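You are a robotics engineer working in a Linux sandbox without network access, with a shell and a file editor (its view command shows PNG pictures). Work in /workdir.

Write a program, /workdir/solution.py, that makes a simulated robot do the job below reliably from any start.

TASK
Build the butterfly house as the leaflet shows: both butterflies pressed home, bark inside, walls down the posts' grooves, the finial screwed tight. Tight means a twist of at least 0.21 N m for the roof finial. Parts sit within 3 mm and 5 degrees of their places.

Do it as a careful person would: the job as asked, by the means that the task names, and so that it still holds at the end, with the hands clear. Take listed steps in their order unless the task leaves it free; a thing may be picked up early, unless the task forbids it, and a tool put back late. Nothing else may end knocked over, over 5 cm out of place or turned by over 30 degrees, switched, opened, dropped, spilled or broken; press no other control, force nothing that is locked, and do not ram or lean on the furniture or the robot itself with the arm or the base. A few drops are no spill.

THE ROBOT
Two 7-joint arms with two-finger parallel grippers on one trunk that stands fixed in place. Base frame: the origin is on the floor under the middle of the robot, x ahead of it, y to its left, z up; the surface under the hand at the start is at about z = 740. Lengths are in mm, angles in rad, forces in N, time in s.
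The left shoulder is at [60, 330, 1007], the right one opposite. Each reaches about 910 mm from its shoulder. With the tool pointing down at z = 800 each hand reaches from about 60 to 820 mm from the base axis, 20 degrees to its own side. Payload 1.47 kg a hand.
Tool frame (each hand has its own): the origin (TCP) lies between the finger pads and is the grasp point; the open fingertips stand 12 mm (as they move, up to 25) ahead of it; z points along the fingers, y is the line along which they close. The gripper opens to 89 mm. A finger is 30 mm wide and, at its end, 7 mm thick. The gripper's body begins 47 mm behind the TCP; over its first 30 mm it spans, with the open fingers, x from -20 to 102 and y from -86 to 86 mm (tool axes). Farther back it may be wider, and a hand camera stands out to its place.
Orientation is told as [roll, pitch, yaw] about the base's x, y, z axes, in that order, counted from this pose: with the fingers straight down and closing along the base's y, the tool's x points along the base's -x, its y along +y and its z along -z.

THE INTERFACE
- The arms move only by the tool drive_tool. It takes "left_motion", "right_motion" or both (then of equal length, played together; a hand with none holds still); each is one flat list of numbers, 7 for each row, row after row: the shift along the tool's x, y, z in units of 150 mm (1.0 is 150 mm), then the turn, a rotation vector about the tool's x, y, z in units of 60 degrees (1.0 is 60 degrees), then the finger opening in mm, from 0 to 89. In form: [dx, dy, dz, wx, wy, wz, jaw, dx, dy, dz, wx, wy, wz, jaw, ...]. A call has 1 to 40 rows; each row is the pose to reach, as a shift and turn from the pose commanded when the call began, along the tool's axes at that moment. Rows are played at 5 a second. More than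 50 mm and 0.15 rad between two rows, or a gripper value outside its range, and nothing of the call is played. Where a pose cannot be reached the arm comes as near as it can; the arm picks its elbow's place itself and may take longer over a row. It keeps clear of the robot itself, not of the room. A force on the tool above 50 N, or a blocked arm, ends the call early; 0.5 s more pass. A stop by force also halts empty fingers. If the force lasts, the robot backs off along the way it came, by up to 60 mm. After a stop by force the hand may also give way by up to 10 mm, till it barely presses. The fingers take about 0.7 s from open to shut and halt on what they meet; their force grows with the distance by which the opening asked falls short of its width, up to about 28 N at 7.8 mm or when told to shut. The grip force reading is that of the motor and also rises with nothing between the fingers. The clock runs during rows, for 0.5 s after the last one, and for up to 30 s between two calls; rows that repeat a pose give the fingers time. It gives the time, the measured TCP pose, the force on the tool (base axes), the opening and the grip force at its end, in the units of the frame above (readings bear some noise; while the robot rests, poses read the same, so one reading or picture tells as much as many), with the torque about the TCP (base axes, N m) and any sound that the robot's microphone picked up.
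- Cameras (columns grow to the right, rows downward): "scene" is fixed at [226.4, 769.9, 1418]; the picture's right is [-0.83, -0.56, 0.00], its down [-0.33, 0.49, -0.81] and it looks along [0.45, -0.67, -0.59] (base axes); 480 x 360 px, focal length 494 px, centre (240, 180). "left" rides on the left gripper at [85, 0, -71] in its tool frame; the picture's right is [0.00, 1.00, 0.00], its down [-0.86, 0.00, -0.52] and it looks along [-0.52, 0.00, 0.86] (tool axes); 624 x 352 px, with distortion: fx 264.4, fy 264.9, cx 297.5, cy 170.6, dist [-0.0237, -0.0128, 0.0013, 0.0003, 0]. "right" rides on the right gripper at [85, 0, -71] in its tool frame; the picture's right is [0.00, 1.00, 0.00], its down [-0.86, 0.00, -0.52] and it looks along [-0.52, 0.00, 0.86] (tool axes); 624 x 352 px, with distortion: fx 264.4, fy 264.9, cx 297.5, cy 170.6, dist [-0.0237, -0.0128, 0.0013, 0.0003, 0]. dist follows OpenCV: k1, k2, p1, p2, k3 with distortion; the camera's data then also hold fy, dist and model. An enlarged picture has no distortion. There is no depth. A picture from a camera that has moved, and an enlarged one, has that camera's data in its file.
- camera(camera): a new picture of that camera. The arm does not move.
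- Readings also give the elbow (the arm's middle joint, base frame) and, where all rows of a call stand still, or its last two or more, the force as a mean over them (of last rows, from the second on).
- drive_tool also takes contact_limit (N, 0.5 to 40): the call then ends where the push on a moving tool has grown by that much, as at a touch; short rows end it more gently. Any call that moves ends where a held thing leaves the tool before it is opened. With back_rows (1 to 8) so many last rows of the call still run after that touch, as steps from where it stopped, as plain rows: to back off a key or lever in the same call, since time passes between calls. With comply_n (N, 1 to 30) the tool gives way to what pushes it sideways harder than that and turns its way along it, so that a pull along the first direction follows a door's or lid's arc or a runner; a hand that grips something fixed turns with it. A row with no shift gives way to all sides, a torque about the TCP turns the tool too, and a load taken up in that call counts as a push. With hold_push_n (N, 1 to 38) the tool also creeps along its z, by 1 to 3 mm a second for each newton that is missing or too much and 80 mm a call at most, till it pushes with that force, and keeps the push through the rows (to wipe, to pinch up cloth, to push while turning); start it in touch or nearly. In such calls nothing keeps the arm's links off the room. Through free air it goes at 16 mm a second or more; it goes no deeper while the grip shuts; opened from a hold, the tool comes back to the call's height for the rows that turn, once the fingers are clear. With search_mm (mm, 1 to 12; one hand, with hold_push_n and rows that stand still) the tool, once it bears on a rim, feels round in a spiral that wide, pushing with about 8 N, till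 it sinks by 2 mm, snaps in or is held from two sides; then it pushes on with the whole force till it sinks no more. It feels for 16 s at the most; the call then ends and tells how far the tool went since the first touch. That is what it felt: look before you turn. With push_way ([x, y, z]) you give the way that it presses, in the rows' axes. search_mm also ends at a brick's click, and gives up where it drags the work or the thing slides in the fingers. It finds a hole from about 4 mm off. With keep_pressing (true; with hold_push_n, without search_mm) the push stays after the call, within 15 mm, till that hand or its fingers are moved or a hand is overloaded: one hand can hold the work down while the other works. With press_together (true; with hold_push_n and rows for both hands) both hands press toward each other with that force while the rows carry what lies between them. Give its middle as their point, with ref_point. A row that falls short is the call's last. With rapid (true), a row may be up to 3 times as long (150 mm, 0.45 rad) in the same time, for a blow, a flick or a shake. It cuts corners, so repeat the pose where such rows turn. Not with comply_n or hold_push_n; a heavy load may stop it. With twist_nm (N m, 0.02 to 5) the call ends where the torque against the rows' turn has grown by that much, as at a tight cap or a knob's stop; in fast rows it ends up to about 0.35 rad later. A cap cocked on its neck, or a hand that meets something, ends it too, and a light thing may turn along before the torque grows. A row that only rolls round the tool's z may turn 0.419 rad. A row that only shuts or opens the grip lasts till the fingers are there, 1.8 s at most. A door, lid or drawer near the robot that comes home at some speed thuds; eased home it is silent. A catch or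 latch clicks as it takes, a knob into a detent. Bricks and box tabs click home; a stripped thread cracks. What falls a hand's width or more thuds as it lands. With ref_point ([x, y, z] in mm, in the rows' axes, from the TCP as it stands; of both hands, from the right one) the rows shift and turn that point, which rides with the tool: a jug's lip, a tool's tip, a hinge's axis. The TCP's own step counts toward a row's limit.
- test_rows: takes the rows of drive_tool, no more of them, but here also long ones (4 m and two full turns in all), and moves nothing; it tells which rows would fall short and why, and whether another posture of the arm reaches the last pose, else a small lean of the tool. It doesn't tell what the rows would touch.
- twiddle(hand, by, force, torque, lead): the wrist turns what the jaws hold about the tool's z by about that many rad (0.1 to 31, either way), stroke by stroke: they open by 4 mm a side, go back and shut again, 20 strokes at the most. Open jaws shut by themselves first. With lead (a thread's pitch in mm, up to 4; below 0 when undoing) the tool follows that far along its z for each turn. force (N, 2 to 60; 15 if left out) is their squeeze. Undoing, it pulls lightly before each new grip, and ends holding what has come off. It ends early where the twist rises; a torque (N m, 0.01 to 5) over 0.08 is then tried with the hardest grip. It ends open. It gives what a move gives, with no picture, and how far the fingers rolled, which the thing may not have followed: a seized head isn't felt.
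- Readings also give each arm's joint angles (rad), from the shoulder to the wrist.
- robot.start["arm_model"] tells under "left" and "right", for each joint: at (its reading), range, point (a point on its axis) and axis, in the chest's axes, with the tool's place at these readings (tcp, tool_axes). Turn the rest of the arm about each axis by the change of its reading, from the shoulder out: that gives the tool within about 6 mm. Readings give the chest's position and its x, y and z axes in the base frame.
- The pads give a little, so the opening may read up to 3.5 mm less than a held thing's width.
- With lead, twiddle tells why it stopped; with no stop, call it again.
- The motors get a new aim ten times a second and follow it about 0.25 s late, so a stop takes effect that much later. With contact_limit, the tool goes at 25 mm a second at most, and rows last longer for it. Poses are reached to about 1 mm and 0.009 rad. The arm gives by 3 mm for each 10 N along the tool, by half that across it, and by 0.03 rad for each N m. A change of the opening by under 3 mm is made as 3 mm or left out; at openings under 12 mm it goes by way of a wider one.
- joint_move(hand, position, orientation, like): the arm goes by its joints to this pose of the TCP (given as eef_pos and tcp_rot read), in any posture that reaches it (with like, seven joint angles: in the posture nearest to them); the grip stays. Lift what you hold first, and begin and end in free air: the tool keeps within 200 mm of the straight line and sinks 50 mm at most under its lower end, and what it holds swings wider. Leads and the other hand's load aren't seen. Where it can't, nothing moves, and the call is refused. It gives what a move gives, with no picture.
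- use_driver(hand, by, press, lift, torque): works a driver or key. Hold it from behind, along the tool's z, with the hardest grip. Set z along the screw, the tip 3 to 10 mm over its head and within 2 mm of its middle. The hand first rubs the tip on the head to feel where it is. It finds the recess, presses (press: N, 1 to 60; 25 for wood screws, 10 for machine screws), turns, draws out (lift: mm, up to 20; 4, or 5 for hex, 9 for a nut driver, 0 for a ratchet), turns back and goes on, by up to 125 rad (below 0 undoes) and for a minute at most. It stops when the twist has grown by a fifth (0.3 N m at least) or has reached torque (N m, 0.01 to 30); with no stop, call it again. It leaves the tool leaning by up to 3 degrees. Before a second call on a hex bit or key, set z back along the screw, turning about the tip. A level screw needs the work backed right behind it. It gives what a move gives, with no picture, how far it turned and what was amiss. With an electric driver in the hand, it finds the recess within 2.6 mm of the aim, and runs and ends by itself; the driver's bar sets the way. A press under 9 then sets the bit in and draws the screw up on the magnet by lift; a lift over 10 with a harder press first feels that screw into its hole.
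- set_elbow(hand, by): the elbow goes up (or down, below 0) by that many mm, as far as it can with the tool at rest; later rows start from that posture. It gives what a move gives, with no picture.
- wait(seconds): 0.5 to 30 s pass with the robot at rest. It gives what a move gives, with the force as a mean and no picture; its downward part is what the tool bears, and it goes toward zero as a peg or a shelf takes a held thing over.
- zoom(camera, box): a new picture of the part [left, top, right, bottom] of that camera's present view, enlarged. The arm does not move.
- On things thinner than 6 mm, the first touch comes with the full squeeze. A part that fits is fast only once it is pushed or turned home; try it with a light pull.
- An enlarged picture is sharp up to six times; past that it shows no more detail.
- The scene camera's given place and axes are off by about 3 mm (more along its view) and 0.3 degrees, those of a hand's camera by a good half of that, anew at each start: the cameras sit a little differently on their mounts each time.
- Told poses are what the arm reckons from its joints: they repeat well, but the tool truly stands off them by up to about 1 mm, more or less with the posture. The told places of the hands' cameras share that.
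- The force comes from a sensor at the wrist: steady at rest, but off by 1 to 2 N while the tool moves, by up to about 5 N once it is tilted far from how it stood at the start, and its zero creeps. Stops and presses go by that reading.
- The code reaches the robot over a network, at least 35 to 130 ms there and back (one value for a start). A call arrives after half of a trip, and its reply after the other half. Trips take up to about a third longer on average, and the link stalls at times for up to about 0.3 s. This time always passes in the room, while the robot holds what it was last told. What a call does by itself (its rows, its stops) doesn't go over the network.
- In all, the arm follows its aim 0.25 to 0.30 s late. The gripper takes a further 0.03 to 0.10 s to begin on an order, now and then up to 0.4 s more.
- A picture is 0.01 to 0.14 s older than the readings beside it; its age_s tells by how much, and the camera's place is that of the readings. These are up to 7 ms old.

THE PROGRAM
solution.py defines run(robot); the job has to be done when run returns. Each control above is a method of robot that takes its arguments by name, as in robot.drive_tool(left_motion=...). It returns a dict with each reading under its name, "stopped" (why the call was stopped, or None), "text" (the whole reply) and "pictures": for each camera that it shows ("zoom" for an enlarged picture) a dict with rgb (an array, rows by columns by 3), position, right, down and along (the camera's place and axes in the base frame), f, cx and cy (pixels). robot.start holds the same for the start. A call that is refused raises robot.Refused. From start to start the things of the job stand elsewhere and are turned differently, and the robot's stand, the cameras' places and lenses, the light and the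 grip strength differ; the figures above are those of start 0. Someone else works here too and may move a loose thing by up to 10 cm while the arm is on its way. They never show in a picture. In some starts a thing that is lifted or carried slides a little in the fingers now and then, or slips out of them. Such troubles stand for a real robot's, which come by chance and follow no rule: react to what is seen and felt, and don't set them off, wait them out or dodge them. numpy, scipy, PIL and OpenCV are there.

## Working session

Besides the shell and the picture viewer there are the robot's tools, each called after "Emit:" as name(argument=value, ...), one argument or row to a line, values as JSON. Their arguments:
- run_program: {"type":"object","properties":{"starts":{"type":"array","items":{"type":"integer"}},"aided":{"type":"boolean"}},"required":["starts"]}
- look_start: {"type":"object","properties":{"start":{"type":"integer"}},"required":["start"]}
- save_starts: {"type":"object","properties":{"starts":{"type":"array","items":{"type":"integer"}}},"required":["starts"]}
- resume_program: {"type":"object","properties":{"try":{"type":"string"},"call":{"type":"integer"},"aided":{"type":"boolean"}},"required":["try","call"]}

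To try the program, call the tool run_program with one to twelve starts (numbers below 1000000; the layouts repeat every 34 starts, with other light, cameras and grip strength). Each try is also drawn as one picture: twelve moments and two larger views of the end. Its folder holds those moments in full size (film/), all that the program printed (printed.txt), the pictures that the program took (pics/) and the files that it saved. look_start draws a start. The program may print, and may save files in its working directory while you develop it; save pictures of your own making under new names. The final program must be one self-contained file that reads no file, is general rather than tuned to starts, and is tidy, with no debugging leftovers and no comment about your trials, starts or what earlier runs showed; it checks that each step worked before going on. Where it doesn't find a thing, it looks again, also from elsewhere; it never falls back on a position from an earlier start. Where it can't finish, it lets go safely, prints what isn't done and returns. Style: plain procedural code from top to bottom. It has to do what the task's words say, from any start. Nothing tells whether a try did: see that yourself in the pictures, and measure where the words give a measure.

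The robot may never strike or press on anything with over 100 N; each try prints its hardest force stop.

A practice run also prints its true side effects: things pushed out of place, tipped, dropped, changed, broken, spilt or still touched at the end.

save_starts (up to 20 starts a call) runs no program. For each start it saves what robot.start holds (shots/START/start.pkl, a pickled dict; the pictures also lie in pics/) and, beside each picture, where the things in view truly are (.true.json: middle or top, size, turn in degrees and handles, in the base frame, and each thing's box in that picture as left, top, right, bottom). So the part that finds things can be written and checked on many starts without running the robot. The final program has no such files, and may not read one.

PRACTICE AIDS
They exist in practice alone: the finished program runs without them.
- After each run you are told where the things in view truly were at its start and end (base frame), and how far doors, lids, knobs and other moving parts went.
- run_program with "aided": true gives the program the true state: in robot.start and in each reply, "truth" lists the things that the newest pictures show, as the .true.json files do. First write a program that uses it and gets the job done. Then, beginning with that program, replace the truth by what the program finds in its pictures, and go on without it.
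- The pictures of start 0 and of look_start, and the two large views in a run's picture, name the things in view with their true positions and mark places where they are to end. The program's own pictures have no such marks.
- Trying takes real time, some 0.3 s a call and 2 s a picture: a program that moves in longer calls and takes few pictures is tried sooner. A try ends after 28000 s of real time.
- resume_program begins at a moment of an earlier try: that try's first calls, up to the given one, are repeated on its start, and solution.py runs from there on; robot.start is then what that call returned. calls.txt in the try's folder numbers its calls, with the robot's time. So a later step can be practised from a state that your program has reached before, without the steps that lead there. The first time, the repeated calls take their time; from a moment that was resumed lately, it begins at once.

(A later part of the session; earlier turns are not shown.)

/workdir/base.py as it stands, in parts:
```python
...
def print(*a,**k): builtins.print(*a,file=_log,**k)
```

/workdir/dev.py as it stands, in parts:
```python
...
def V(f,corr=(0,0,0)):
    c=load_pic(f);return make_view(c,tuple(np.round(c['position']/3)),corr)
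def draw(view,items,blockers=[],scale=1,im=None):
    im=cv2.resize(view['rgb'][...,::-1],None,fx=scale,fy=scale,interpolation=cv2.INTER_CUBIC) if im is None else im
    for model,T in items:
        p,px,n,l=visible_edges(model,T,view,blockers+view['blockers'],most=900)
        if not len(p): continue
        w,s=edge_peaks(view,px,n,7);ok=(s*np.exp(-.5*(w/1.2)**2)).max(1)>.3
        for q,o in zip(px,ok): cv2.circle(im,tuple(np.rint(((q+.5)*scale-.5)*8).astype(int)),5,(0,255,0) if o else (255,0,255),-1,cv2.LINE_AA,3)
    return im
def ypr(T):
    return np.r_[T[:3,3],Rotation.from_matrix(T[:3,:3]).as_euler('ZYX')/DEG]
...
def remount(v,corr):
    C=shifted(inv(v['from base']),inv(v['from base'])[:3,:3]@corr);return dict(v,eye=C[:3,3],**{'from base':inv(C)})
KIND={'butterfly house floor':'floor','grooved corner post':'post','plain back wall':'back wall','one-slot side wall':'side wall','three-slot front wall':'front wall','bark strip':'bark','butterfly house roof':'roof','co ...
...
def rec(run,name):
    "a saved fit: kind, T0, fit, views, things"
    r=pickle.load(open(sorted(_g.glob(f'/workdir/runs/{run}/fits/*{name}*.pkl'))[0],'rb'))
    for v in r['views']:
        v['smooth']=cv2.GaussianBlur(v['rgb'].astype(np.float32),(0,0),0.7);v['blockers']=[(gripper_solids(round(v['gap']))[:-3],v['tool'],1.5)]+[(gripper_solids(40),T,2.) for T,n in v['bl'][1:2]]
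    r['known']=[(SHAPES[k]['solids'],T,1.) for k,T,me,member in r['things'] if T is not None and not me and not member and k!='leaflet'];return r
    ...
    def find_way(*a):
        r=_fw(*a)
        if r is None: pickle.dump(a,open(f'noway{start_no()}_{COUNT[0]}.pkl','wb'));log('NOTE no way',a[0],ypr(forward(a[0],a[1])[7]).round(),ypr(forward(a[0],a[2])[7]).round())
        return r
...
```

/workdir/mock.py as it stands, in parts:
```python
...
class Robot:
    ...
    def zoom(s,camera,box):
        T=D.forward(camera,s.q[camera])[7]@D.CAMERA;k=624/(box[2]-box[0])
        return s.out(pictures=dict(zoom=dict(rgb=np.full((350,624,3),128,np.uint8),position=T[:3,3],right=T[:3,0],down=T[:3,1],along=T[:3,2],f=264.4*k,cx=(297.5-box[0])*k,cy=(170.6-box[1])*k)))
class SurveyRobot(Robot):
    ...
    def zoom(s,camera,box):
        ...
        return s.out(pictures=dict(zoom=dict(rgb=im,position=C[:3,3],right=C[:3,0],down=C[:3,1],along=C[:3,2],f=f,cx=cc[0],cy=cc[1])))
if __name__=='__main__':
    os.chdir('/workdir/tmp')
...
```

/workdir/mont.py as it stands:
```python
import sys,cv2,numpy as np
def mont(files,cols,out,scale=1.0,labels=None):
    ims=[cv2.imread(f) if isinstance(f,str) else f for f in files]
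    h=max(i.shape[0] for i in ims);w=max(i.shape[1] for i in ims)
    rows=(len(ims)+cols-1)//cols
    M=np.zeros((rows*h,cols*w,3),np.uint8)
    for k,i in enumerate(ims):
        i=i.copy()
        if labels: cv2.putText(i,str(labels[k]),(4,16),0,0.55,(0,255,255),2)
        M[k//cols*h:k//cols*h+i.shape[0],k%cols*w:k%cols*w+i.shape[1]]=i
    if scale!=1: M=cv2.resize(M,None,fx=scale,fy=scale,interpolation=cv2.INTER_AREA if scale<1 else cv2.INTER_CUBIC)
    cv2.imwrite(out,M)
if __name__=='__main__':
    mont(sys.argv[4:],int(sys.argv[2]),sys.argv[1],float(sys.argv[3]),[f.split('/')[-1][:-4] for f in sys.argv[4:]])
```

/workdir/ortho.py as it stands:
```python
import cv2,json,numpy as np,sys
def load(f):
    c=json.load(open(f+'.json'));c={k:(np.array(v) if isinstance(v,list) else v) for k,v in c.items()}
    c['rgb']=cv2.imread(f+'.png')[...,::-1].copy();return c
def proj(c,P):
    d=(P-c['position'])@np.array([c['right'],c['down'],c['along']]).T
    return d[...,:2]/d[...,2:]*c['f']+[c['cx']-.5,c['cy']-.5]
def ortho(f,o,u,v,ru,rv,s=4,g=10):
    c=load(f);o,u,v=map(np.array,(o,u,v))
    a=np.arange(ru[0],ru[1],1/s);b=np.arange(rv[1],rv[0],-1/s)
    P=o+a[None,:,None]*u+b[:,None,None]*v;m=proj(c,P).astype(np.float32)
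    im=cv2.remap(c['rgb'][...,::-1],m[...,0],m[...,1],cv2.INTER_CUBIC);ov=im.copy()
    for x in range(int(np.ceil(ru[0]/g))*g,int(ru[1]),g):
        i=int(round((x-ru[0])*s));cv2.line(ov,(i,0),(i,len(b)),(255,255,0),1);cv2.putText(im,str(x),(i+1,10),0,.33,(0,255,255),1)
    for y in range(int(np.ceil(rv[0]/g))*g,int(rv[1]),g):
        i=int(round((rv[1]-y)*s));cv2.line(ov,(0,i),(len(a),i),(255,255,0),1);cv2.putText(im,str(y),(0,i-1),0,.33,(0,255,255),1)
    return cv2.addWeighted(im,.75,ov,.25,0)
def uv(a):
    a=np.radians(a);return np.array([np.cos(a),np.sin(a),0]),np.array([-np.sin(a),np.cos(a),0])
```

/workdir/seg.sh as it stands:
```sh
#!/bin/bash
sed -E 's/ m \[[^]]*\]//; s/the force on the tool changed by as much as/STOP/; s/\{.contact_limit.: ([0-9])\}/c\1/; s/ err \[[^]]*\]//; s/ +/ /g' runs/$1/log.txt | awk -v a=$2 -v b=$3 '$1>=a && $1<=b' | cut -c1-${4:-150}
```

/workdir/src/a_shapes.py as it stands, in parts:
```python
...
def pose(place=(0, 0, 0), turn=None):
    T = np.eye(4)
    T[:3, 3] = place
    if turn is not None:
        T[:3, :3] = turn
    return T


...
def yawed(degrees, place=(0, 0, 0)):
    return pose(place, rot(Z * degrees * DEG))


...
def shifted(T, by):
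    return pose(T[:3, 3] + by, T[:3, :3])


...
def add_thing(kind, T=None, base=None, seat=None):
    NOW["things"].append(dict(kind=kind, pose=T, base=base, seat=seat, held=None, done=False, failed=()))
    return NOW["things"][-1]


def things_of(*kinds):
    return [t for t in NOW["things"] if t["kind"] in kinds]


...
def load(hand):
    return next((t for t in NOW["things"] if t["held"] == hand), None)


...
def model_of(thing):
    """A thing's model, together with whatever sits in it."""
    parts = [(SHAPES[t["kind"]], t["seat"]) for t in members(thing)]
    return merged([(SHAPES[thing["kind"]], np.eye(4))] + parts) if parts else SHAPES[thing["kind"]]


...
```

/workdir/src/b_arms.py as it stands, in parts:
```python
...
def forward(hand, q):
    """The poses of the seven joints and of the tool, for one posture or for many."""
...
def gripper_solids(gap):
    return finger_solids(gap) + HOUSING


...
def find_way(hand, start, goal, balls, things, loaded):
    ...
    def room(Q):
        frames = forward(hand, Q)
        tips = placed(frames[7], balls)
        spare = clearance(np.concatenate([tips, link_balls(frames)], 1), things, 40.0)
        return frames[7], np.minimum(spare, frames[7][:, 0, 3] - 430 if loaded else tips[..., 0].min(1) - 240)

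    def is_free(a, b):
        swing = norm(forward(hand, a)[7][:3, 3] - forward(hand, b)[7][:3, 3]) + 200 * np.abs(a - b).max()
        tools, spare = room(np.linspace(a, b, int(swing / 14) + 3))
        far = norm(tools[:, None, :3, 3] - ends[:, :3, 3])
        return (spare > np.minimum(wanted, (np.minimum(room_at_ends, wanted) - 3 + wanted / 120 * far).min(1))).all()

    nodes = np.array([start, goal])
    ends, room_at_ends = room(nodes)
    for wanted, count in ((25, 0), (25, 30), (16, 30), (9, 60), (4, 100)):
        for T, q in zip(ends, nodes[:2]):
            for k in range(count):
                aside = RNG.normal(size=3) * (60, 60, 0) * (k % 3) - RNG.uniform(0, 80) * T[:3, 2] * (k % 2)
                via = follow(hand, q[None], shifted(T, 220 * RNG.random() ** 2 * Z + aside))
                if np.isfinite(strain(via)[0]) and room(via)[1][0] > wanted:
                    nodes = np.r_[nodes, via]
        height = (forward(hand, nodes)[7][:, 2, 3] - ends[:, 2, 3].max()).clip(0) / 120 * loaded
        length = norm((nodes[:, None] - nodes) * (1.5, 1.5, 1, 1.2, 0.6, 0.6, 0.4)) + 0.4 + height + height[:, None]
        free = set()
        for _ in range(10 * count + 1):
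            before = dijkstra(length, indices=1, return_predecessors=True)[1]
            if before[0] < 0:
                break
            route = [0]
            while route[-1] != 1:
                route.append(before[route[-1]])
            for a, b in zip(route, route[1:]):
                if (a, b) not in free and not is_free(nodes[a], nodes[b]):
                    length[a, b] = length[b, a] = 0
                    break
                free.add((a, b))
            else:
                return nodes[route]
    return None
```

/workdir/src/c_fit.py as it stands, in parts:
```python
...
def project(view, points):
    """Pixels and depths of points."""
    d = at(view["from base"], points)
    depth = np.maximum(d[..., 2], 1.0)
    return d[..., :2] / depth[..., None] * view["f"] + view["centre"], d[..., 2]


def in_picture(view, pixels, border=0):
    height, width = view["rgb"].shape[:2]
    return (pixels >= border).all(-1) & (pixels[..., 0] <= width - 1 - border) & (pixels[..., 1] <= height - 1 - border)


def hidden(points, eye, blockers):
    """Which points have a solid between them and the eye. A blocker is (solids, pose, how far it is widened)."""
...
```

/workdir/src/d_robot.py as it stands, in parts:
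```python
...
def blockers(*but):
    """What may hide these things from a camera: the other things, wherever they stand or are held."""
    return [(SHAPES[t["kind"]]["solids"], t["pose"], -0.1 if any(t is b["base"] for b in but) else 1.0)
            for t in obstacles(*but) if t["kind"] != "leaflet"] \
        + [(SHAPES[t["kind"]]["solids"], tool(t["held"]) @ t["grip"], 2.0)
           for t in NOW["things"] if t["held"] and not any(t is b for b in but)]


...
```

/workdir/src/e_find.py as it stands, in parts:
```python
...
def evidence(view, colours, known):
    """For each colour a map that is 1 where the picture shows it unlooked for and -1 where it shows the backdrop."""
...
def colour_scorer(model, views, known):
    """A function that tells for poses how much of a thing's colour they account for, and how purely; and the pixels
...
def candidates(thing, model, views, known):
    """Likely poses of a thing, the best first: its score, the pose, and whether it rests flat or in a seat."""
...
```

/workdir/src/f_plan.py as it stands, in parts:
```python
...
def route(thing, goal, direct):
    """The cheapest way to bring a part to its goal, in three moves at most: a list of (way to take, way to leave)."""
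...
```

View /workdir/tmp/a.png

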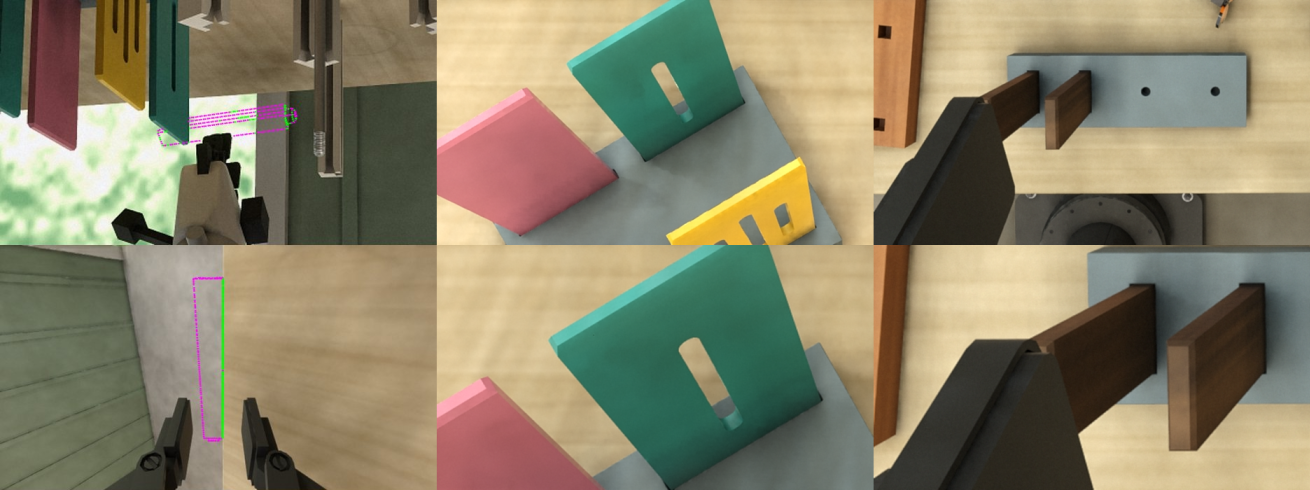

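```bash
cd /workdir; python - <<'E'
from dev import *
import glob
T=pose([624,119,739],Rotation.from_euler('ZYX',[-100,2,-1],degrees=True).as_matrix());F=yawed(84,(527.6,125.3,739.5));known=[(SHAPES['floor']['solids'],F,1.)]
ims=[]
for n in (68,69,96,97,98,99):
    v=V(f'runs/017_start3/pics/{n:03d}_zoom.png');v['hand']='left';NOW['wood']={'left':np.median(cv2.imread('runs/017_start3/pics/068_zoom.png')[...,::-1].reshape(-1,3),0)}
    ims.append(draw(v,[(SHAPES['cup'],T)],known))
    if n>70: print(n,v['eye'],colour_scorer(SHAPES['cup'],[v],known)[0](np.array([T,shifted(T,8*Z)])))
cv2.imwrite('tmp/a.png',cv2.resize(np.vstack([np.hstack(ims[:3]),np.hstack(ims[3:])]),None,fx=.7,fy=.7,interpolation=cv2.INTER_AREA))
E
```

```text
Traceback (most recent call last):
  File "<stdin>", line 6, in <module>
  File "/workdir/dev.py", line 9, in V
    c=load_pic(f);return make_view(c,tuple(np.round(c['position']/3)),corr)
  File "/workdir/ortho.py", line 3, in load
    c=json.load(open(f+'.json'));c={k:(np.array(v) if isinstance(v,list) else v) for k,v in c.items()}
                ~~~~^^^^^^^^^^^
FileNotFoundError: [Errno 2] No such file or directory: 'runs/017_start3/pics/068_zoom.png.json'
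```

View /workdir/tmp/a.png

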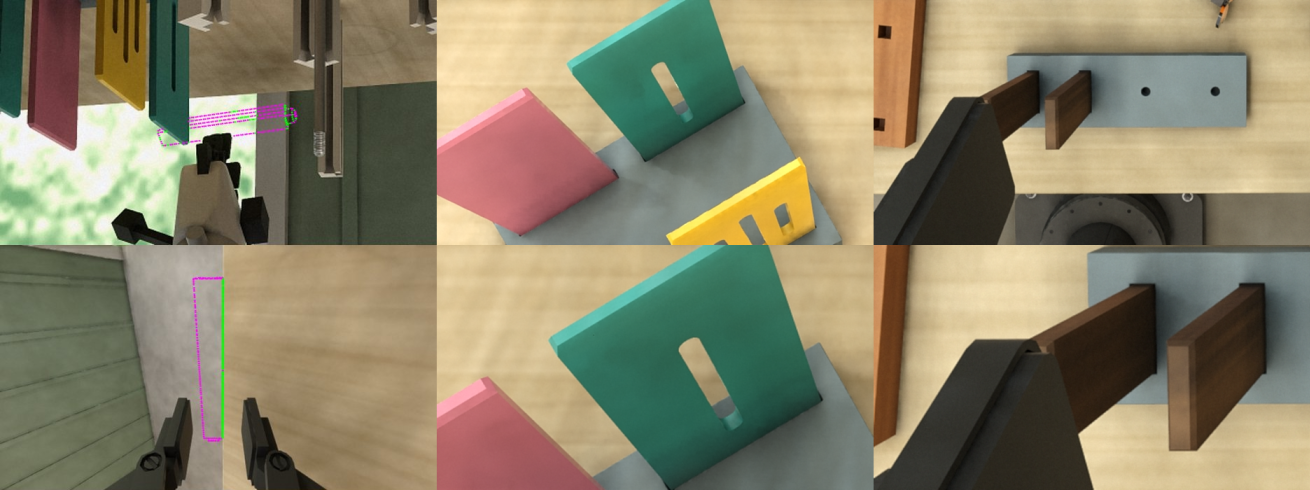

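```bash
cd /workdir; python - <<'E'
from dev import *
import glob
T=pose([624,119,739],Rotation.from_euler('ZYX',[-100,2,-1],degrees=True).as_matrix());F=yawed(84,(527.6,125.3,739.5));known=[(SHAPES['floor']['solids'],F,1.)]
ims=[]
for n in (68,69,96,97,98,99):
    v=V(f'runs/017_start3/pics/{n:03d}_zoom');v['hand']='left';NOW['wood']={'left':np.median(cv2.imread('runs/017_start3/pics/068_zoom.png')[...,::-1].reshape(-1,3),0)}
    ims.append(draw(v,[(SHAPES['cup'],T)],known))
    if n>70: print(n,v['eye'],colour_scorer(SHAPES['cup'],[v],known)[0](np.array([T,shifted(T,8*Z)])))
cv2.imwrite('tmp/a.png',cv2.resize(np.vstack([np.hstack(ims[:3]),np.hstack(ims[3:])]),None,fx=.7,fy=.7,interpolation=cv2.INTER_AREA))
E
```

```text
Traceback (most recent call last):
  File "<stdin>", line 6, in <module>
  File "/workdir/dev.py", line 9, in V
    c=load_pic(f);return make_view(c,tuple(np.round(c['position']/3)),corr)
  File "/workdir/ortho.py", line 3, in load
    c=json.load(open(f+'.json'));c={k:(np.array(v) if isinstance(v,list) else v) for k,v in c.items()}
                ~~~~^^^^^^^^^^^
FileNotFoundError: [Errno 2] No such file or directory: 'runs/017_start3/pics/068_zoom.json'
```

View /workdir/tmp/a.png

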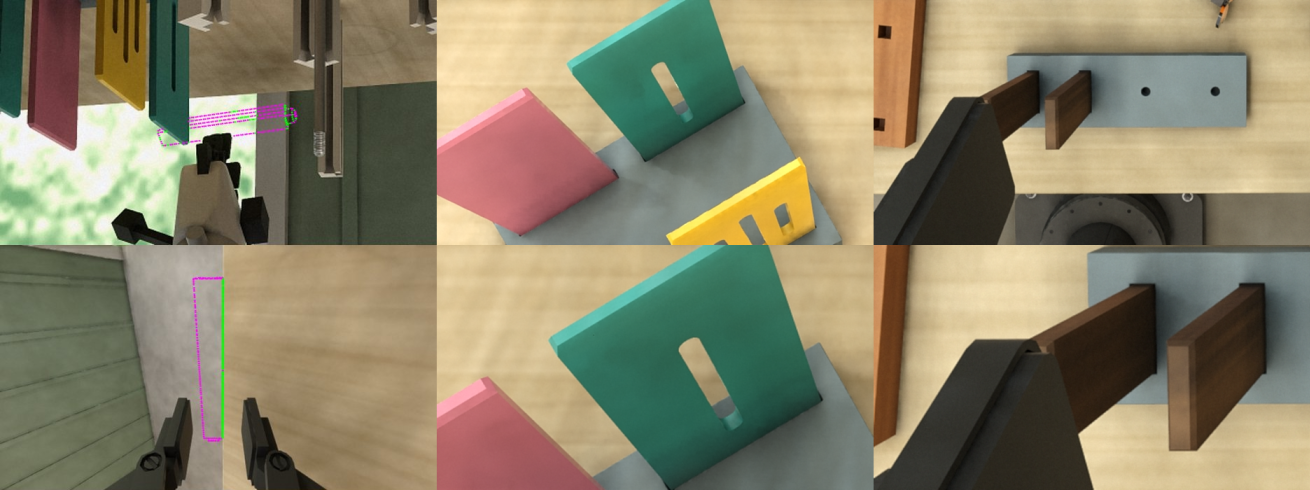

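```bash
cd /workdir; ls runs/017_start3/pics | sed -n '95,175p' | tr '\n' ' '; ls runs/017_start3/pics | wc -l; sed -n '60,72p' runs/017_start3/calls.txt
```

```text
081_zoom.json 081_zoom.png 082_zoom.json 082_zoom.png 083_zoom.json 083_zoom.png 084_zoom.json 084_zoom.png 085_zoom.json 085_zoom.png 086_zoom.json 086_zoom.png 087_zoom.json 087_zoom.png 088_zoom.json 088_zoom.png 089_zoom.json 089_zoom.png 090_zoom.json 090_zoom.png 091_zoom.json 091_zoom.png 092_zoom.json 092_zoom.png 093_zoom.json 093_zoom.png 094_zoom.json 094_zoom.png 095_zoom.json 095_zoom.png 096_zoom.json 096_zoom.png 097_zoom.json 097_zoom.png 098_zoom.json 098_zoom.png 099_zoom.json 099_zoom.png 100_zoom.json 100_zoom.png 101_zoom.json 101_zoom.png 103_zoom.json 103_zoom.png 104_zoom.json 104_zoom.png 105_zoom.json 105_zoom.png 106_zoom.json 106_zoom.png 107_zoom.json 107_zoom.png 108_zoom.json 108_zoom.png 109_zoom.json 109_zoom.png 110_zoom.json 110_zoom.png 111_zoom.json 111_zoom.png 112_zoom.json 112_zoom.png 120_zoom.json 120_zoom.png 128_zoom.json 128_zoom.png 139_zoom.json 139_zoom.png 140_zoom.json 140_zoom.png 144_zoom.json 144_zoom.png 147_zoom.json 147_zoom.png 148_zoom.json 148_zoom.png 149_zoom.json 149_zoom.png 164_zoom.json 164_zoom.png 165_zoom.json 1052
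60 72.4 s drive_tool
61 73.8 s drive_tool
62 75.9 s drive_tool
63 77.4 s drive_tool
64 78.7 s joint_move
65 80.5 s joint_move
66 83.3 s joint_move
67 84.4 s wait
68 84.5 s zoom
69 84.7 s zoom
70 84.8 s zoom
71 85.0 s zoom
72 85.3 s zoom
```

```bash
cd /workdir; python - <<'E'
from dev import *
import glob
T=pose([624,119,739],Rotation.from_euler('ZYX',[-100,2,-1],degrees=True).as_matrix());F=yawed(84,(527.6,125.3,739.5));known=[(SHAPES['floor']['solids'],F,1.)]
ims=[];fs=[f[:-5] for f in sorted(glob.glob('runs/017_start3/pics/*zoom.json')) if 70<int(os.path.basename(f).split('_')[0])<113]
for f in fs[:2]+fs[-4:]:
    v=V(f);v['hand']='left';NOW['wood']={'left':np.median(cv2.imread(fs[0]+'.png')[...,::-1].reshape(-1,3),0)}
    ims.append(draw(v,[(SHAPES['cup'],T)],known))
    print(f,v['eye'],colour_scorer(SHAPES['cup'],[v],known)[0](np.array([T,shifted(T,8*Z)])))
cv2.imwrite('tmp/a.png',cv2.resize(np.vstack([np.hstack(ims[:3]),np.hstack(ims[3:])]),None,fx=.7,fy=.7,interpolation=cv2.INTER_AREA))
E
```

```text
runs/017_start3/pics/080_zoom [ 616.8  230.6 1251.5] (array([0.06, 0.08]), array([0.07, 0.09]))
runs/017_start3/pics/081_zoom [ 618.1 -229.  1251.9] (array([0.19, 0.16]), array([0.22, 0.15]))
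runs/017_start3/pics/109_zoom [ 618.1 -229.  1251.9] (array([0., 0.]), array([0., 0.]))
runs/017_start3/pics/110_zoom [ 618.2 -229.  1251.9] (array([0., 0.]), array([0., 0.]))
runs/017_start3/pics/111_zoom [ 618.2 -229.  1251.9] (array([0.26, 0.17]), array([0.29, 0.16]))
runs/017_start3/pics/112_zoom [ 616.8  230.6 1251.6] (array([0.06, 0.06]), array([0.06, 0.07]))
```

View /workdir/tmp/a.png

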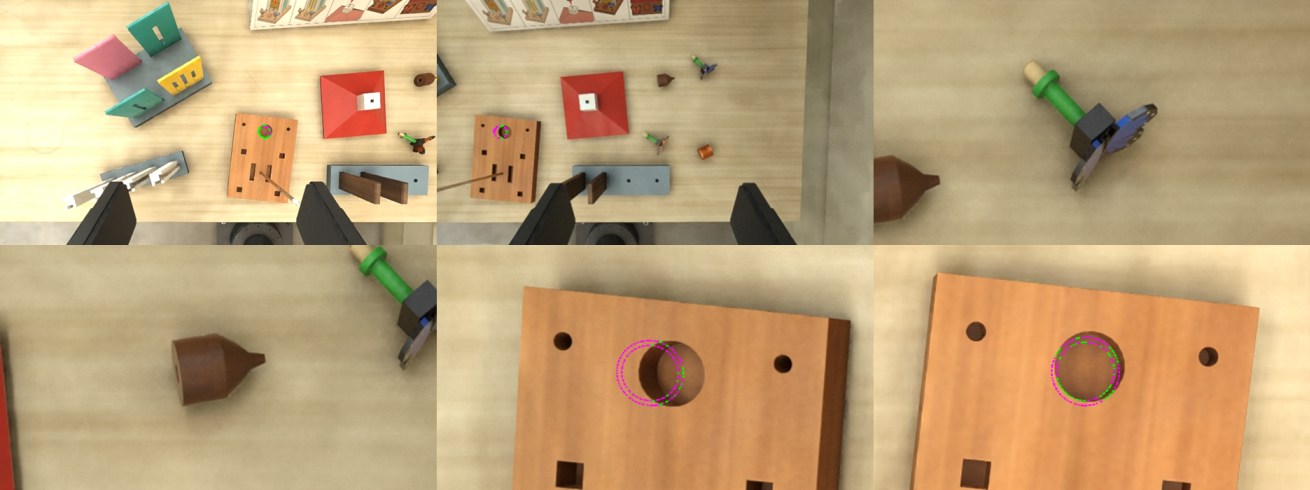

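```bash
cd /workdir; cat > t20.py <<'E'
"replay candidates: run, fit record, kind, overview pics"
from dev import *
import dev
def replay(run,name,kind,pics):
    r=rec(run,name);NOW['things']=[]
    for k,T,me,mem in r['things']: add_thing(k,T)
    th=[t for t in things_of(kind) if t['pose'] is None][0];vs=[];NOW['wood']={}
    for h,p in zip(HANDS,pics):
        v=V(f'runs/{run}/pics/{p:03d}_zoom');v['hand']=h;C=inv(v['from base']);v['blockers']=[(gripper_solids(89)[:-3],C@inv(CAMERA),1.5)];vs.append(v)
        bench = np.array(list(itertools.product(range(430, 850, 10), range(-550, 550, 10), [TABLE])));px=project(v,bench)[0]
        x,y=px[in_picture(v,px)&~hidden(bench,v['eye'],v['blockers'])].astype(int).T;NOW['wood'][h]=np.median(v['smooth'][y,x],0)
    for _ in range(2): print([(round(float(c[0]),2),ypr(c[1]).round().astype(int).tolist(),c[2]) for c in candidates(th,model_of(th),vs,blockers(th))[:5]])
    return th,vs
if __name__=='__main__':
    th,vs=replay('017_start3','is_gone_finial','cup',(80,81))
    e=[evidence(v,['copper'],blockers(th))[0][0] for v in vs]
    cv2.imwrite('tmp/a.png',(np.hstack(e)*127+128).clip(0,255).astype(np.uint8))
E
python t20.py
```

```text
[(0.14, [625, 115, 747, 84, 0, 0], True)]
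[(0.14, [625, 115, 747, 84, 0, 0], True)]
```

View /workdir/tmp/a.png

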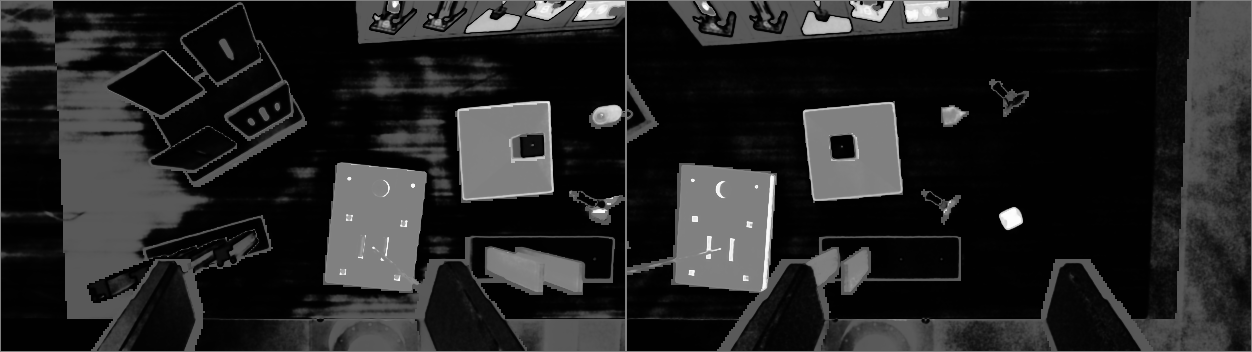

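```bash
cd /workdir; ./seg.sh 017_start0 228 241 120 | grep -v "FIT\|#.* drive l" ; ./seg.sh 017_start0 520 650 150 | grep -v "wait\|is_gone" | awk 'NR<26 || NR>44' | head -60
```

```text
 229.3 #191 wait {'seconds': 0.5} l at [662.4 72.4 833.7] gap 0.0 f [-1.2, -1.2, 8.2] 
 231.1 #193 wait {'seconds': 0.5} l at [662.4 72.5 833.6] gap 0.0 f [-1.3, -1.2, 9.5] 
 232.9 #195 wait {'seconds': 0.5} l at [662.3 72.7 833.4] gap 0.0 f [-1.6, -1.1, 10.8] 
 234.8 #197 wait {'seconds': 0.5} l at [663.7 72.3 833.2] gap 0.0 f [-1.5, -1.0, 12.7] 
 236.6 #199 wait {'seconds': 0.5} l at [663.6 72.3 833.1] gap 0.0 f [-1.1, -1.1, 13.7] 
 238.4 #201 wait {'seconds': 0.5} l at [663. 72.5 832.3] gap 0.0 f [-4.8, 0.7, 16.4] 
 240.6 PUSHED orange butterfly 2.7 snap
 240.6 MOVE blue butterfly right 20 47.5 [ 524. -385. 747. -152. 0. 80.]
 520.0 #451 drive l at [ 554.2 -125.9 923.7] gap 39.9 f [0.6, -0.8, 0.3] 
 522.7 #454 drive l at [ 512.4 -192.2 915.5] gap 39.9 f [0.4, -0.8, 0.3] 
 525.2 #455 drive l at [647. -36.1 951.8] gap 39.9 f [0.3, -0.7, 0.6] 
 528.6 #458 drive l at [719.1 129.8 988.1] gap 39.9 f [0.1, -0.7, 0.6] 
 531.4 #461 drive l at [639.8 141.2 982. ] gap 39.9 f [0.2, -0.6, 0.5] 
 538.8 #464 drive {'contact_limit': 10} l at [510.4 176.1 939.2] gap 39.9 f [0.3, -0.7, 0.6] 
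 544.1 #467 drive {'contact_limit': 10} l at [533.2 97.4 907.4] gap 39.9 f [0.3, -0.4, 0.4] 
 544.1 travelled, posture off 0.05
 545.2 FIT refit floor m0.86 len5717 moved 4.1 mm 0.3 deg [543.3 74.8 741.4 114.5 0.3 -0.1] vs truth [1. 0. 1.4]
 547.4 #472 joint r at [ 329.4 -259.8 1119.4] gap 54.1 f [0.8, -0.5, -0.7] 
 547.4 travelled, posture off 0.04
 548.4 FIT side_view floor m0.84 len3993 moved 4.1 mm 0.4 deg [541.6 78.2 739.7 114.4 -0. -0.1] vs truth [-0.6 2.6 -0.2]
 548.4 FIT refit_held bark m0.80 len1662 moved 1.1 mm 0.4 deg [ 537.5 90.6 796.3 -155.6 0.2 0.6] vs truth [1.1 0.1 1.8]
 548.4 FIT refit_held bark m0.80 len1662 moved 1.1 mm 0.4 deg [ 537.6 90.6 796.3 -155.6 0.2 0.6] vs truth [1.1 0.1 1.8]
 548.4 FIT refit_held bark m0.80 len1659 moved 8.4 mm 0.5 deg [ 537.6 90.6 796.3 -155.6 0.2 0.6] vs truth [1.1 0.1 1.8]
 548.4 FIT refit_held bark m0.56 len2121 moved 9.8 mm 0.6 deg [ 537.7 90.4 769.1 -155.8 0.2 0.5] vs truth [ 1.3 -0.1 -25.4]
 550.8 #475 drive c6 l at [536.6 95.3 885.6] gap 39.9 f [0.2, -0.7, 0.4] 
 551.9 FIT refit floor m0.85 len6150 moved 1.4 mm 0.3 deg [542.9 75.1 741.4 114.6 0.3 -0.1] vs truth [0.5 0.2 1.4]
 551.9 FIT side_view floor m0.84 len4095 moved 3.6 mm 0.3 deg [541.4 78. 739.8 114.4 0. -0.1] vs truth [-0.7 2.5 -0.1]
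 551.9 FIT refit_held bark m0.82 len1824 moved 0.5 mm 0.1 deg [ 540.5 88.7 774.7 -155.6 0.2 0.5] vs truth [1.1 0.1 1.2]
 551.9 FIT refit_held bark m0.82 len1824 moved 0.5 mm 0.1 deg [ 540.5 88.7 774.7 -155.6 0.2 0.5] vs truth [1.1 0.1 1.2]
 553.7 #481 drive c6 l at [535.3 95.6 878.1] gap 39.9 f [0.4, -0.5, 0.3] 
 555.5 #483 drive c6 l at [536.3 95.2 877.8] gap 39.9 f [0.3, -0.5, 0.4] 
 557.3 #485 drive c6 l at [535.6 95.9 877.9] gap 39.9 f [0.3, -0.4, 0.2] 
 560.6 #487 drive c3 l at [536.3 96.2 872.4] gap 39.9 f [0.0, -0.4, 1.1] STOP 
 592.9 #515 drive c6 l at [534. 96.2 878. ] gap 39.9 f [0.2, -0.3, 0.2] 
 596.2 #517 drive c3 l at [534.4 95.8 872.4] gap 39.9 f [0.3, -0.8, 1.1] STOP 
 597.8 #518 drive {'hold_push_n': 6} l at [534.6 95.8 872.4] gap 39.9 f [-1.5, -0.2, 6.2] 
 598.7 #519 drive l at [534.7 96. 875.3] gap 39.9 f [0.4, -0.4, 0.6] 
 599.5 #520 drive c6 l at [536.7 93.5 878.3] gap 39.9 f [0.4, -0.6, 0.6] 
 601.3 #522 drive c6 l at [536.8 93.4 878.3] gap 39.9 f [0.4, -0.6, 0.5] 
 604.5 #524 drive c3 l at [536.9 93.7 872.5] gap 39.9 f [0.3, -0.4, 1.3] STOP 
 606.1 #525 drive {'hold_push_n': 6} l at [537.1 93.6 872.4] gap 39.9 f [-1.4, 0.2, 6.2] 
 607.1 #526 drive l at [536.7 93.4 875.4] gap 39.9 f [0.3, -0.5, 0.5] 
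 608.0 #527 drive c6 l at [535. 97.3 878.1] gap 39.9 f [0.4, -0.5, 0.5] 
 609.9 #529 drive c6 l at [534.5 98.3 878.2] gap 39.9 f [0.1, -0.5, 0.4] 
 611.7 #531 drive c6 l at [535.1 97.4 877.7] gap 39.9 f [0.1, -0.8, 0.4] 
 614.9 #533 drive c3 l at [534.6 98.3 872.4] gap 39.9 f [0.3, -0.3, 0.7] STOP 
 616.5 #534 drive {'hold_push_n': 6} l at [534.7 98.3 872.4] gap 39.9 f [-1.6, 0.1, 6.2] 
 617.5 #535 drive l at [534.9 97.7 875.5] gap 39.9 f [0.4, -0.6, 0.3] 
 617.5 LEFT False [-1.3 2.4 12.3] floor drop 0
 618.8 #536 drive l at [535.2 95.7 909.9] gap 39.9 f [0.0, -0.7, 0.6] 
 618.8 TROUBLE the bark would not go in
 620.0 #537 drive r at [ 329.8 -260. 1119.8] gap 88.8 f [0.6, -0.4, -0.5] 
 621.8 #538 joint r at [ 454. -270.8 1143.8] gap 88.8 f [0.5, 0.0, -0.3] 
 623.7 #539 joint r at [ 575.3 -229.2 1150. ] gap 88.8 f [0.5, 0.0, -1.0] 
 623.7 travelled, posture off 0.02
 627.7 #552 joint r at [ 419.4 -489.9 1130.2] gap 88.8 f [0.5, -0.4, 0.0] 
 627.7 travelled, posture off 0.01
 628.5 #553 drive l at [531.3 98.4 904.1] gap 39.9 f [0.0, -0.8, 0.3] 
 628.5 travelled, posture off 0.01
 629.5 FIT refit floor m0.85 len5978 moved 1.3 mm 0.3 deg [543.2 74.8 741.2 114.5 0.3 -0.1] vs truth [ 0.7 -0. 1.3]
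 631.9 #558 joint r at [ 330.2 -259.8 1119.6] gap 88.8 f [0.6, -0.6, -0.4] 
 631.9 travelled, posture off 0.03
 633.0 FIT side_view floor m0.85 len4017 moved 3.9 mm 0.4 deg [541.8 78.1 739.5 114.3 -0. -0.2] vs truth [-0.4 2.5 -0.4]
 633.0 FIT refit_held bark m0.82 len1689 moved 0.2 mm 0.1 deg [ 534.8 92.2 793.1 -155.4 0.2 0. ] vs truth [0.6 0.1 1.6]
 633.0 FIT refit_held bark m0.82 len1689 moved 0.2 mm 0.1 deg [ 534.8 92.2 793.1 -155.4 0.2 0. ] vs truth [0.6 0.1 1.6]
 635.0 #561 drive c6 l at [531.2 98.7 881.8] gap 39.9 f [0.4, -0.7, 0.5] 
 636.0 FIT refit floor m0.86 len6143 moved 1.2 mm 0.3 deg [543.2 74.9 741.2 114.6 0.3 -0.1] vs truth [0.7 0.1 1.3]
 636.0 FIT side_view floor m0.85 len3902 moved 3.6 mm 0.4 deg [541.7 77.9 739.8 114.4 0. -0.1] vs truth [-0.5 2.5 -0.2]
```

```bash
cd /workdir; for r in 017_start0 017_start2 017_start3; do python - $r <<'E'
import sys,re
L=open(f'/workdir/runs/{sys.argv[1]}/log.txt').read().split('\n')
for i,l in enumerate(L):
    if 'PUSHED' in l:
        j=max(k for k in range(i) if "contact_limit': 3" in L[k]);o=[]
        for x in L[j:i]:
            m=re.search(r'#\d+ (\w+).* at \[ *\S+ +\S+ +(\S+?) *\].*f \[\S+, \S+, (\S+)\]',x)
            if m: o.append(f"{m[1][0]}{float(m[2])-830:.1f}/{m[3]}"+('*' if 'snap' in x else ''))
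        print(' '.join(o))
E
done; grep -B1 -A3 "PUSHED\|'snap'" runs/016_start*/log.txt | grep -i "snap" | cut -c1-200 | head
```

```text
d4.0/0.9 w4.0/0.7 d3.8/3.1 w3.8/3.6 d3.7/4.6 w3.7/4.5 d3.9/5.7 w3.9/5.7 d3.7/8.2 w3.7/8.2 d3.6/9.5 w3.6/9.5 d3.6/10.7 w3.4/10.8 d3.2/12.7 w3.2/12.7 d3.1/13.7 w3.1/13.7 d2.3/16.4* w2.3/16.4 d2.3/17.7 d48.9/0.1
d3.9/0.7 w3.6/0.6 d3.5/3.2 w3.8/3.3 d3.7/5.1 w3.7/5.3 d3.7/6.4 w3.7/6.4 d3.6/8.7 w3.6/9.1 d3.6/10.5 w3.6/10.6 d3.3/13.4 w3.3/13.5 d3.3/15.0 w3.3/14.8 d3.1/15.9 w3.1/15.9 d2.3/18.3* w2.3/18.5 d2.3/20.9 d48.7/0.1
d3.0/1.1 w3.1/0.7 d2.9/3.5 w3.2/3.7 d3.2/4.9 w3.2/5.0 d3.1/7.2 w3.1/7.3 d3.0/8.5 w3.0/8.5 d2.8/10.4 w2.8/10.4 d2.5/11.1 w2.5/11.1 d1.9/12.1* w1.9/12.1 d1.9/14.3 d51.2/0.4
d3.6/1.2 w3.7/0.8 d3.6/2.2 w3.5/2.9 d3.4/5.6 w3.4/5.7 d3.3/6.9 w3.3/6.7 d3.3/9.5 w3.3/9.2 d3.2/10.7 w3.2/10.7 d3.2/12.1 w3.2/12.1 d3.1/14.7 w3.1/14.7 d2.2/15.1* w2.2/15.2 d2.2/17.3 d50.7/0.5
d2.6/0.5 w2.6/0.3 d2.5/2.8 w2.5/2.9 d2.5/4.3 w2.5/4.4 d2.4/5.7 w2.4/5.7 d2.4/7.6 w2.4/7.6 d2.3/9.2 w2.3/9.2 d2.7/11.3 w2.7/11.4 d2.7/12.5 w2.7/12.5 d2.2/14.5 w2.1/14.6 d2.0/15.4 w1.9/15.3 d1.2/17.5* w1.2/17.4 d1.2/18.6 d46.1/-0.1
d2.9/1.4 w3.0/1.0 d2.8/3.6 w2.8/3.8 d2.7/5.3 w2.7/5.1 d2.7/7.5 w2.7/7.7 d2.7/9.6 w2.6/9.1 d2.6/10.4 w2.6/10.5 d2.5/13.0 w2.4/13.2 d2.1/14.0 w2.0/13.9 d1.7/15.9* w1.7/16.0 d1.7/17.8 d48.9/0.4
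runs/016_start0/log.txt: 208.7 #177 drive {'hold_push_n': 19.0} l at [700.8  65.4 832.3] gap 0.0 f [-6.5, 4.0, 19.2] m [0.33, 0.31, 0.07]  {'heard': 'snap', 'stops so far': '1, the hardest at 155 N'}
runs/016_start0/log.txt: 212.2 PUSHED 56.0994677029978 snap
runs/016_start0/log.txt: 313.8 #260 drive {'hold_push_n': 19.0} l at [670.2 163.8 832.5] gap 0.0 f [-5.7, 2.3, 19.3] m [0.22, 0.29, 0.0]  {'heard': 'snap', 'stops so far': '1, the hardest at 155 N'}
runs/016_start0/log.txt: 317.3 PUSHED 55.842384170437754 snap
runs/016_start2/log.txt: 213.7 #167 drive {'hold_push_n': 19.0} r at [ 651.6 -133.2  832.1] gap 0.0 f [-0.4, -0.4, 1.6] m [0.0, 0.07, 0.01]  the force on the tool passed its limit at 50 {'heard': 'sna
runs/016_start2/log.txt: 217.2 PUSHED 55.93425135096288 snap
runs/016_start2/log.txt: 312.5 #241 drive {'hold_push_n': 19.0} r at [653.5 -28.3 831.6] gap 0.0 f [-4.4, -4.1, 19.3] m [-0.2, 0.14, 0.05]  {'heard': 'snap', 'stops so far': '1, the hardest at 50 N'}
runs/016_start2/log.txt: 316.2 PUSHED 55.618138080471 snap
runs/016_start4/log.txt: 184.8 #133 drive {'hold_push_n': 19.0} r at [641.6 -24.4 831.7] gap 0.0 f [-7.0, -4.6, 19.4] m [-0.15, 0.21, 0.05]  {'heard': 'snap'}
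runs/016_start4/log.txt: 188.2 PUSHED 55.2844789123335 snap
```

```bash
cd /workdir; cp -r src tmp/src_bak3; python - <<'E'
s=open('src/b_arms.py').read()
s=s.replace('''        return frames[7], np.minimum(spare, frames[7][:, 0, 3] - 430 if loaded else tips[..., 0].min(1) - 240)
''','''        spare = np.minimum(spare, frames[7][:, 0, 3] - 355 - 3 * wanted) if loaded else spare
        return frames[7], np.minimum(spare, tips[..., 0].min(1) - 240)
''')
s=s.replace('''    ends, room_at_ends = room(nodes)
    for wanted, count in ((25, 0), (25, 30), (16, 30), (9, 60), (4, 100)):
''','''    for wanted, count in ((25, 0), (25, 30), (16, 30), (9, 60), (4, 100)):
        ends, room_at_ends = room(nodes[:2])
''')
s=s.replace("shifted(T, 220 * RNG.random() ** 2 * Z + aside)","shifted(T, 240 * ((0.618 * k + wanted / 50) % 1) ** 1.5 * Z + aside)")
s=s.replace("for a, b in zip(route, route[1:]):\n                if (a, b) not in free","for a, b in sorted(zip(route, route[1:]), key=min):\n                if (a, b) not in free")
open('src/b_arms.py','w').write(s)
E
cat > t21.py <<'E'
from dev import *
for f in sys.argv[1:]:
    a=pickle.load(open(f,'rb'));t=time.time();w=find_way(*a)
    print(f,'%.1fs'%(time.time()-t),None if w is None else forward(a[0],w)[7][:,:3,3].round().astype(int).tolist())
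E
OMP_NUM_THREADS=1 python t21.py $(ls tmp/noway0* | head -1) $(ls tmp/noway2* | head -2) tmp/noway3* $(ls tmp/noway4* | head -2) $(ls tmp/noway[6-9]* 2>/dev/null| head -3)
```

```text
tmp/noway0_1175.pkl 1.5s [[538, 321, 940], [603, 372, 1131], [554, -25, 1093], [518, 16, 941]]
tmp/noway2_609.pkl 11.8s [[547, 157, 940], [464, 105, 941], [404, -92, 952], [514, -111, 941]]
tmp/noway3_2082.pkl 0.7s [[518, 423, 940], [507, 538, 1033], [465, 32, 1223], [479, 85, 941]]
tmp/noway3_2379.pkl 0.7s [[742, -251, 815], [746, -345, 950], [645, -66, 852], [645, -66, 806]]
tmp/noway4_491.pkl 3.9s [[505, 300, 941], [423, 166, 948], [408, -22, 944], [485, -24, 943]]
tmp/noway6_1929.pkl 10.5s [[523, 222, 940], [429, 163, 941], [373, -180, 949], [514, -126, 941]]
tmp/noway6_1930.pkl 2.3s [[523, 222, 940], [457, 81, 950], [401, -104, 946], [514, -126, 941]]
```

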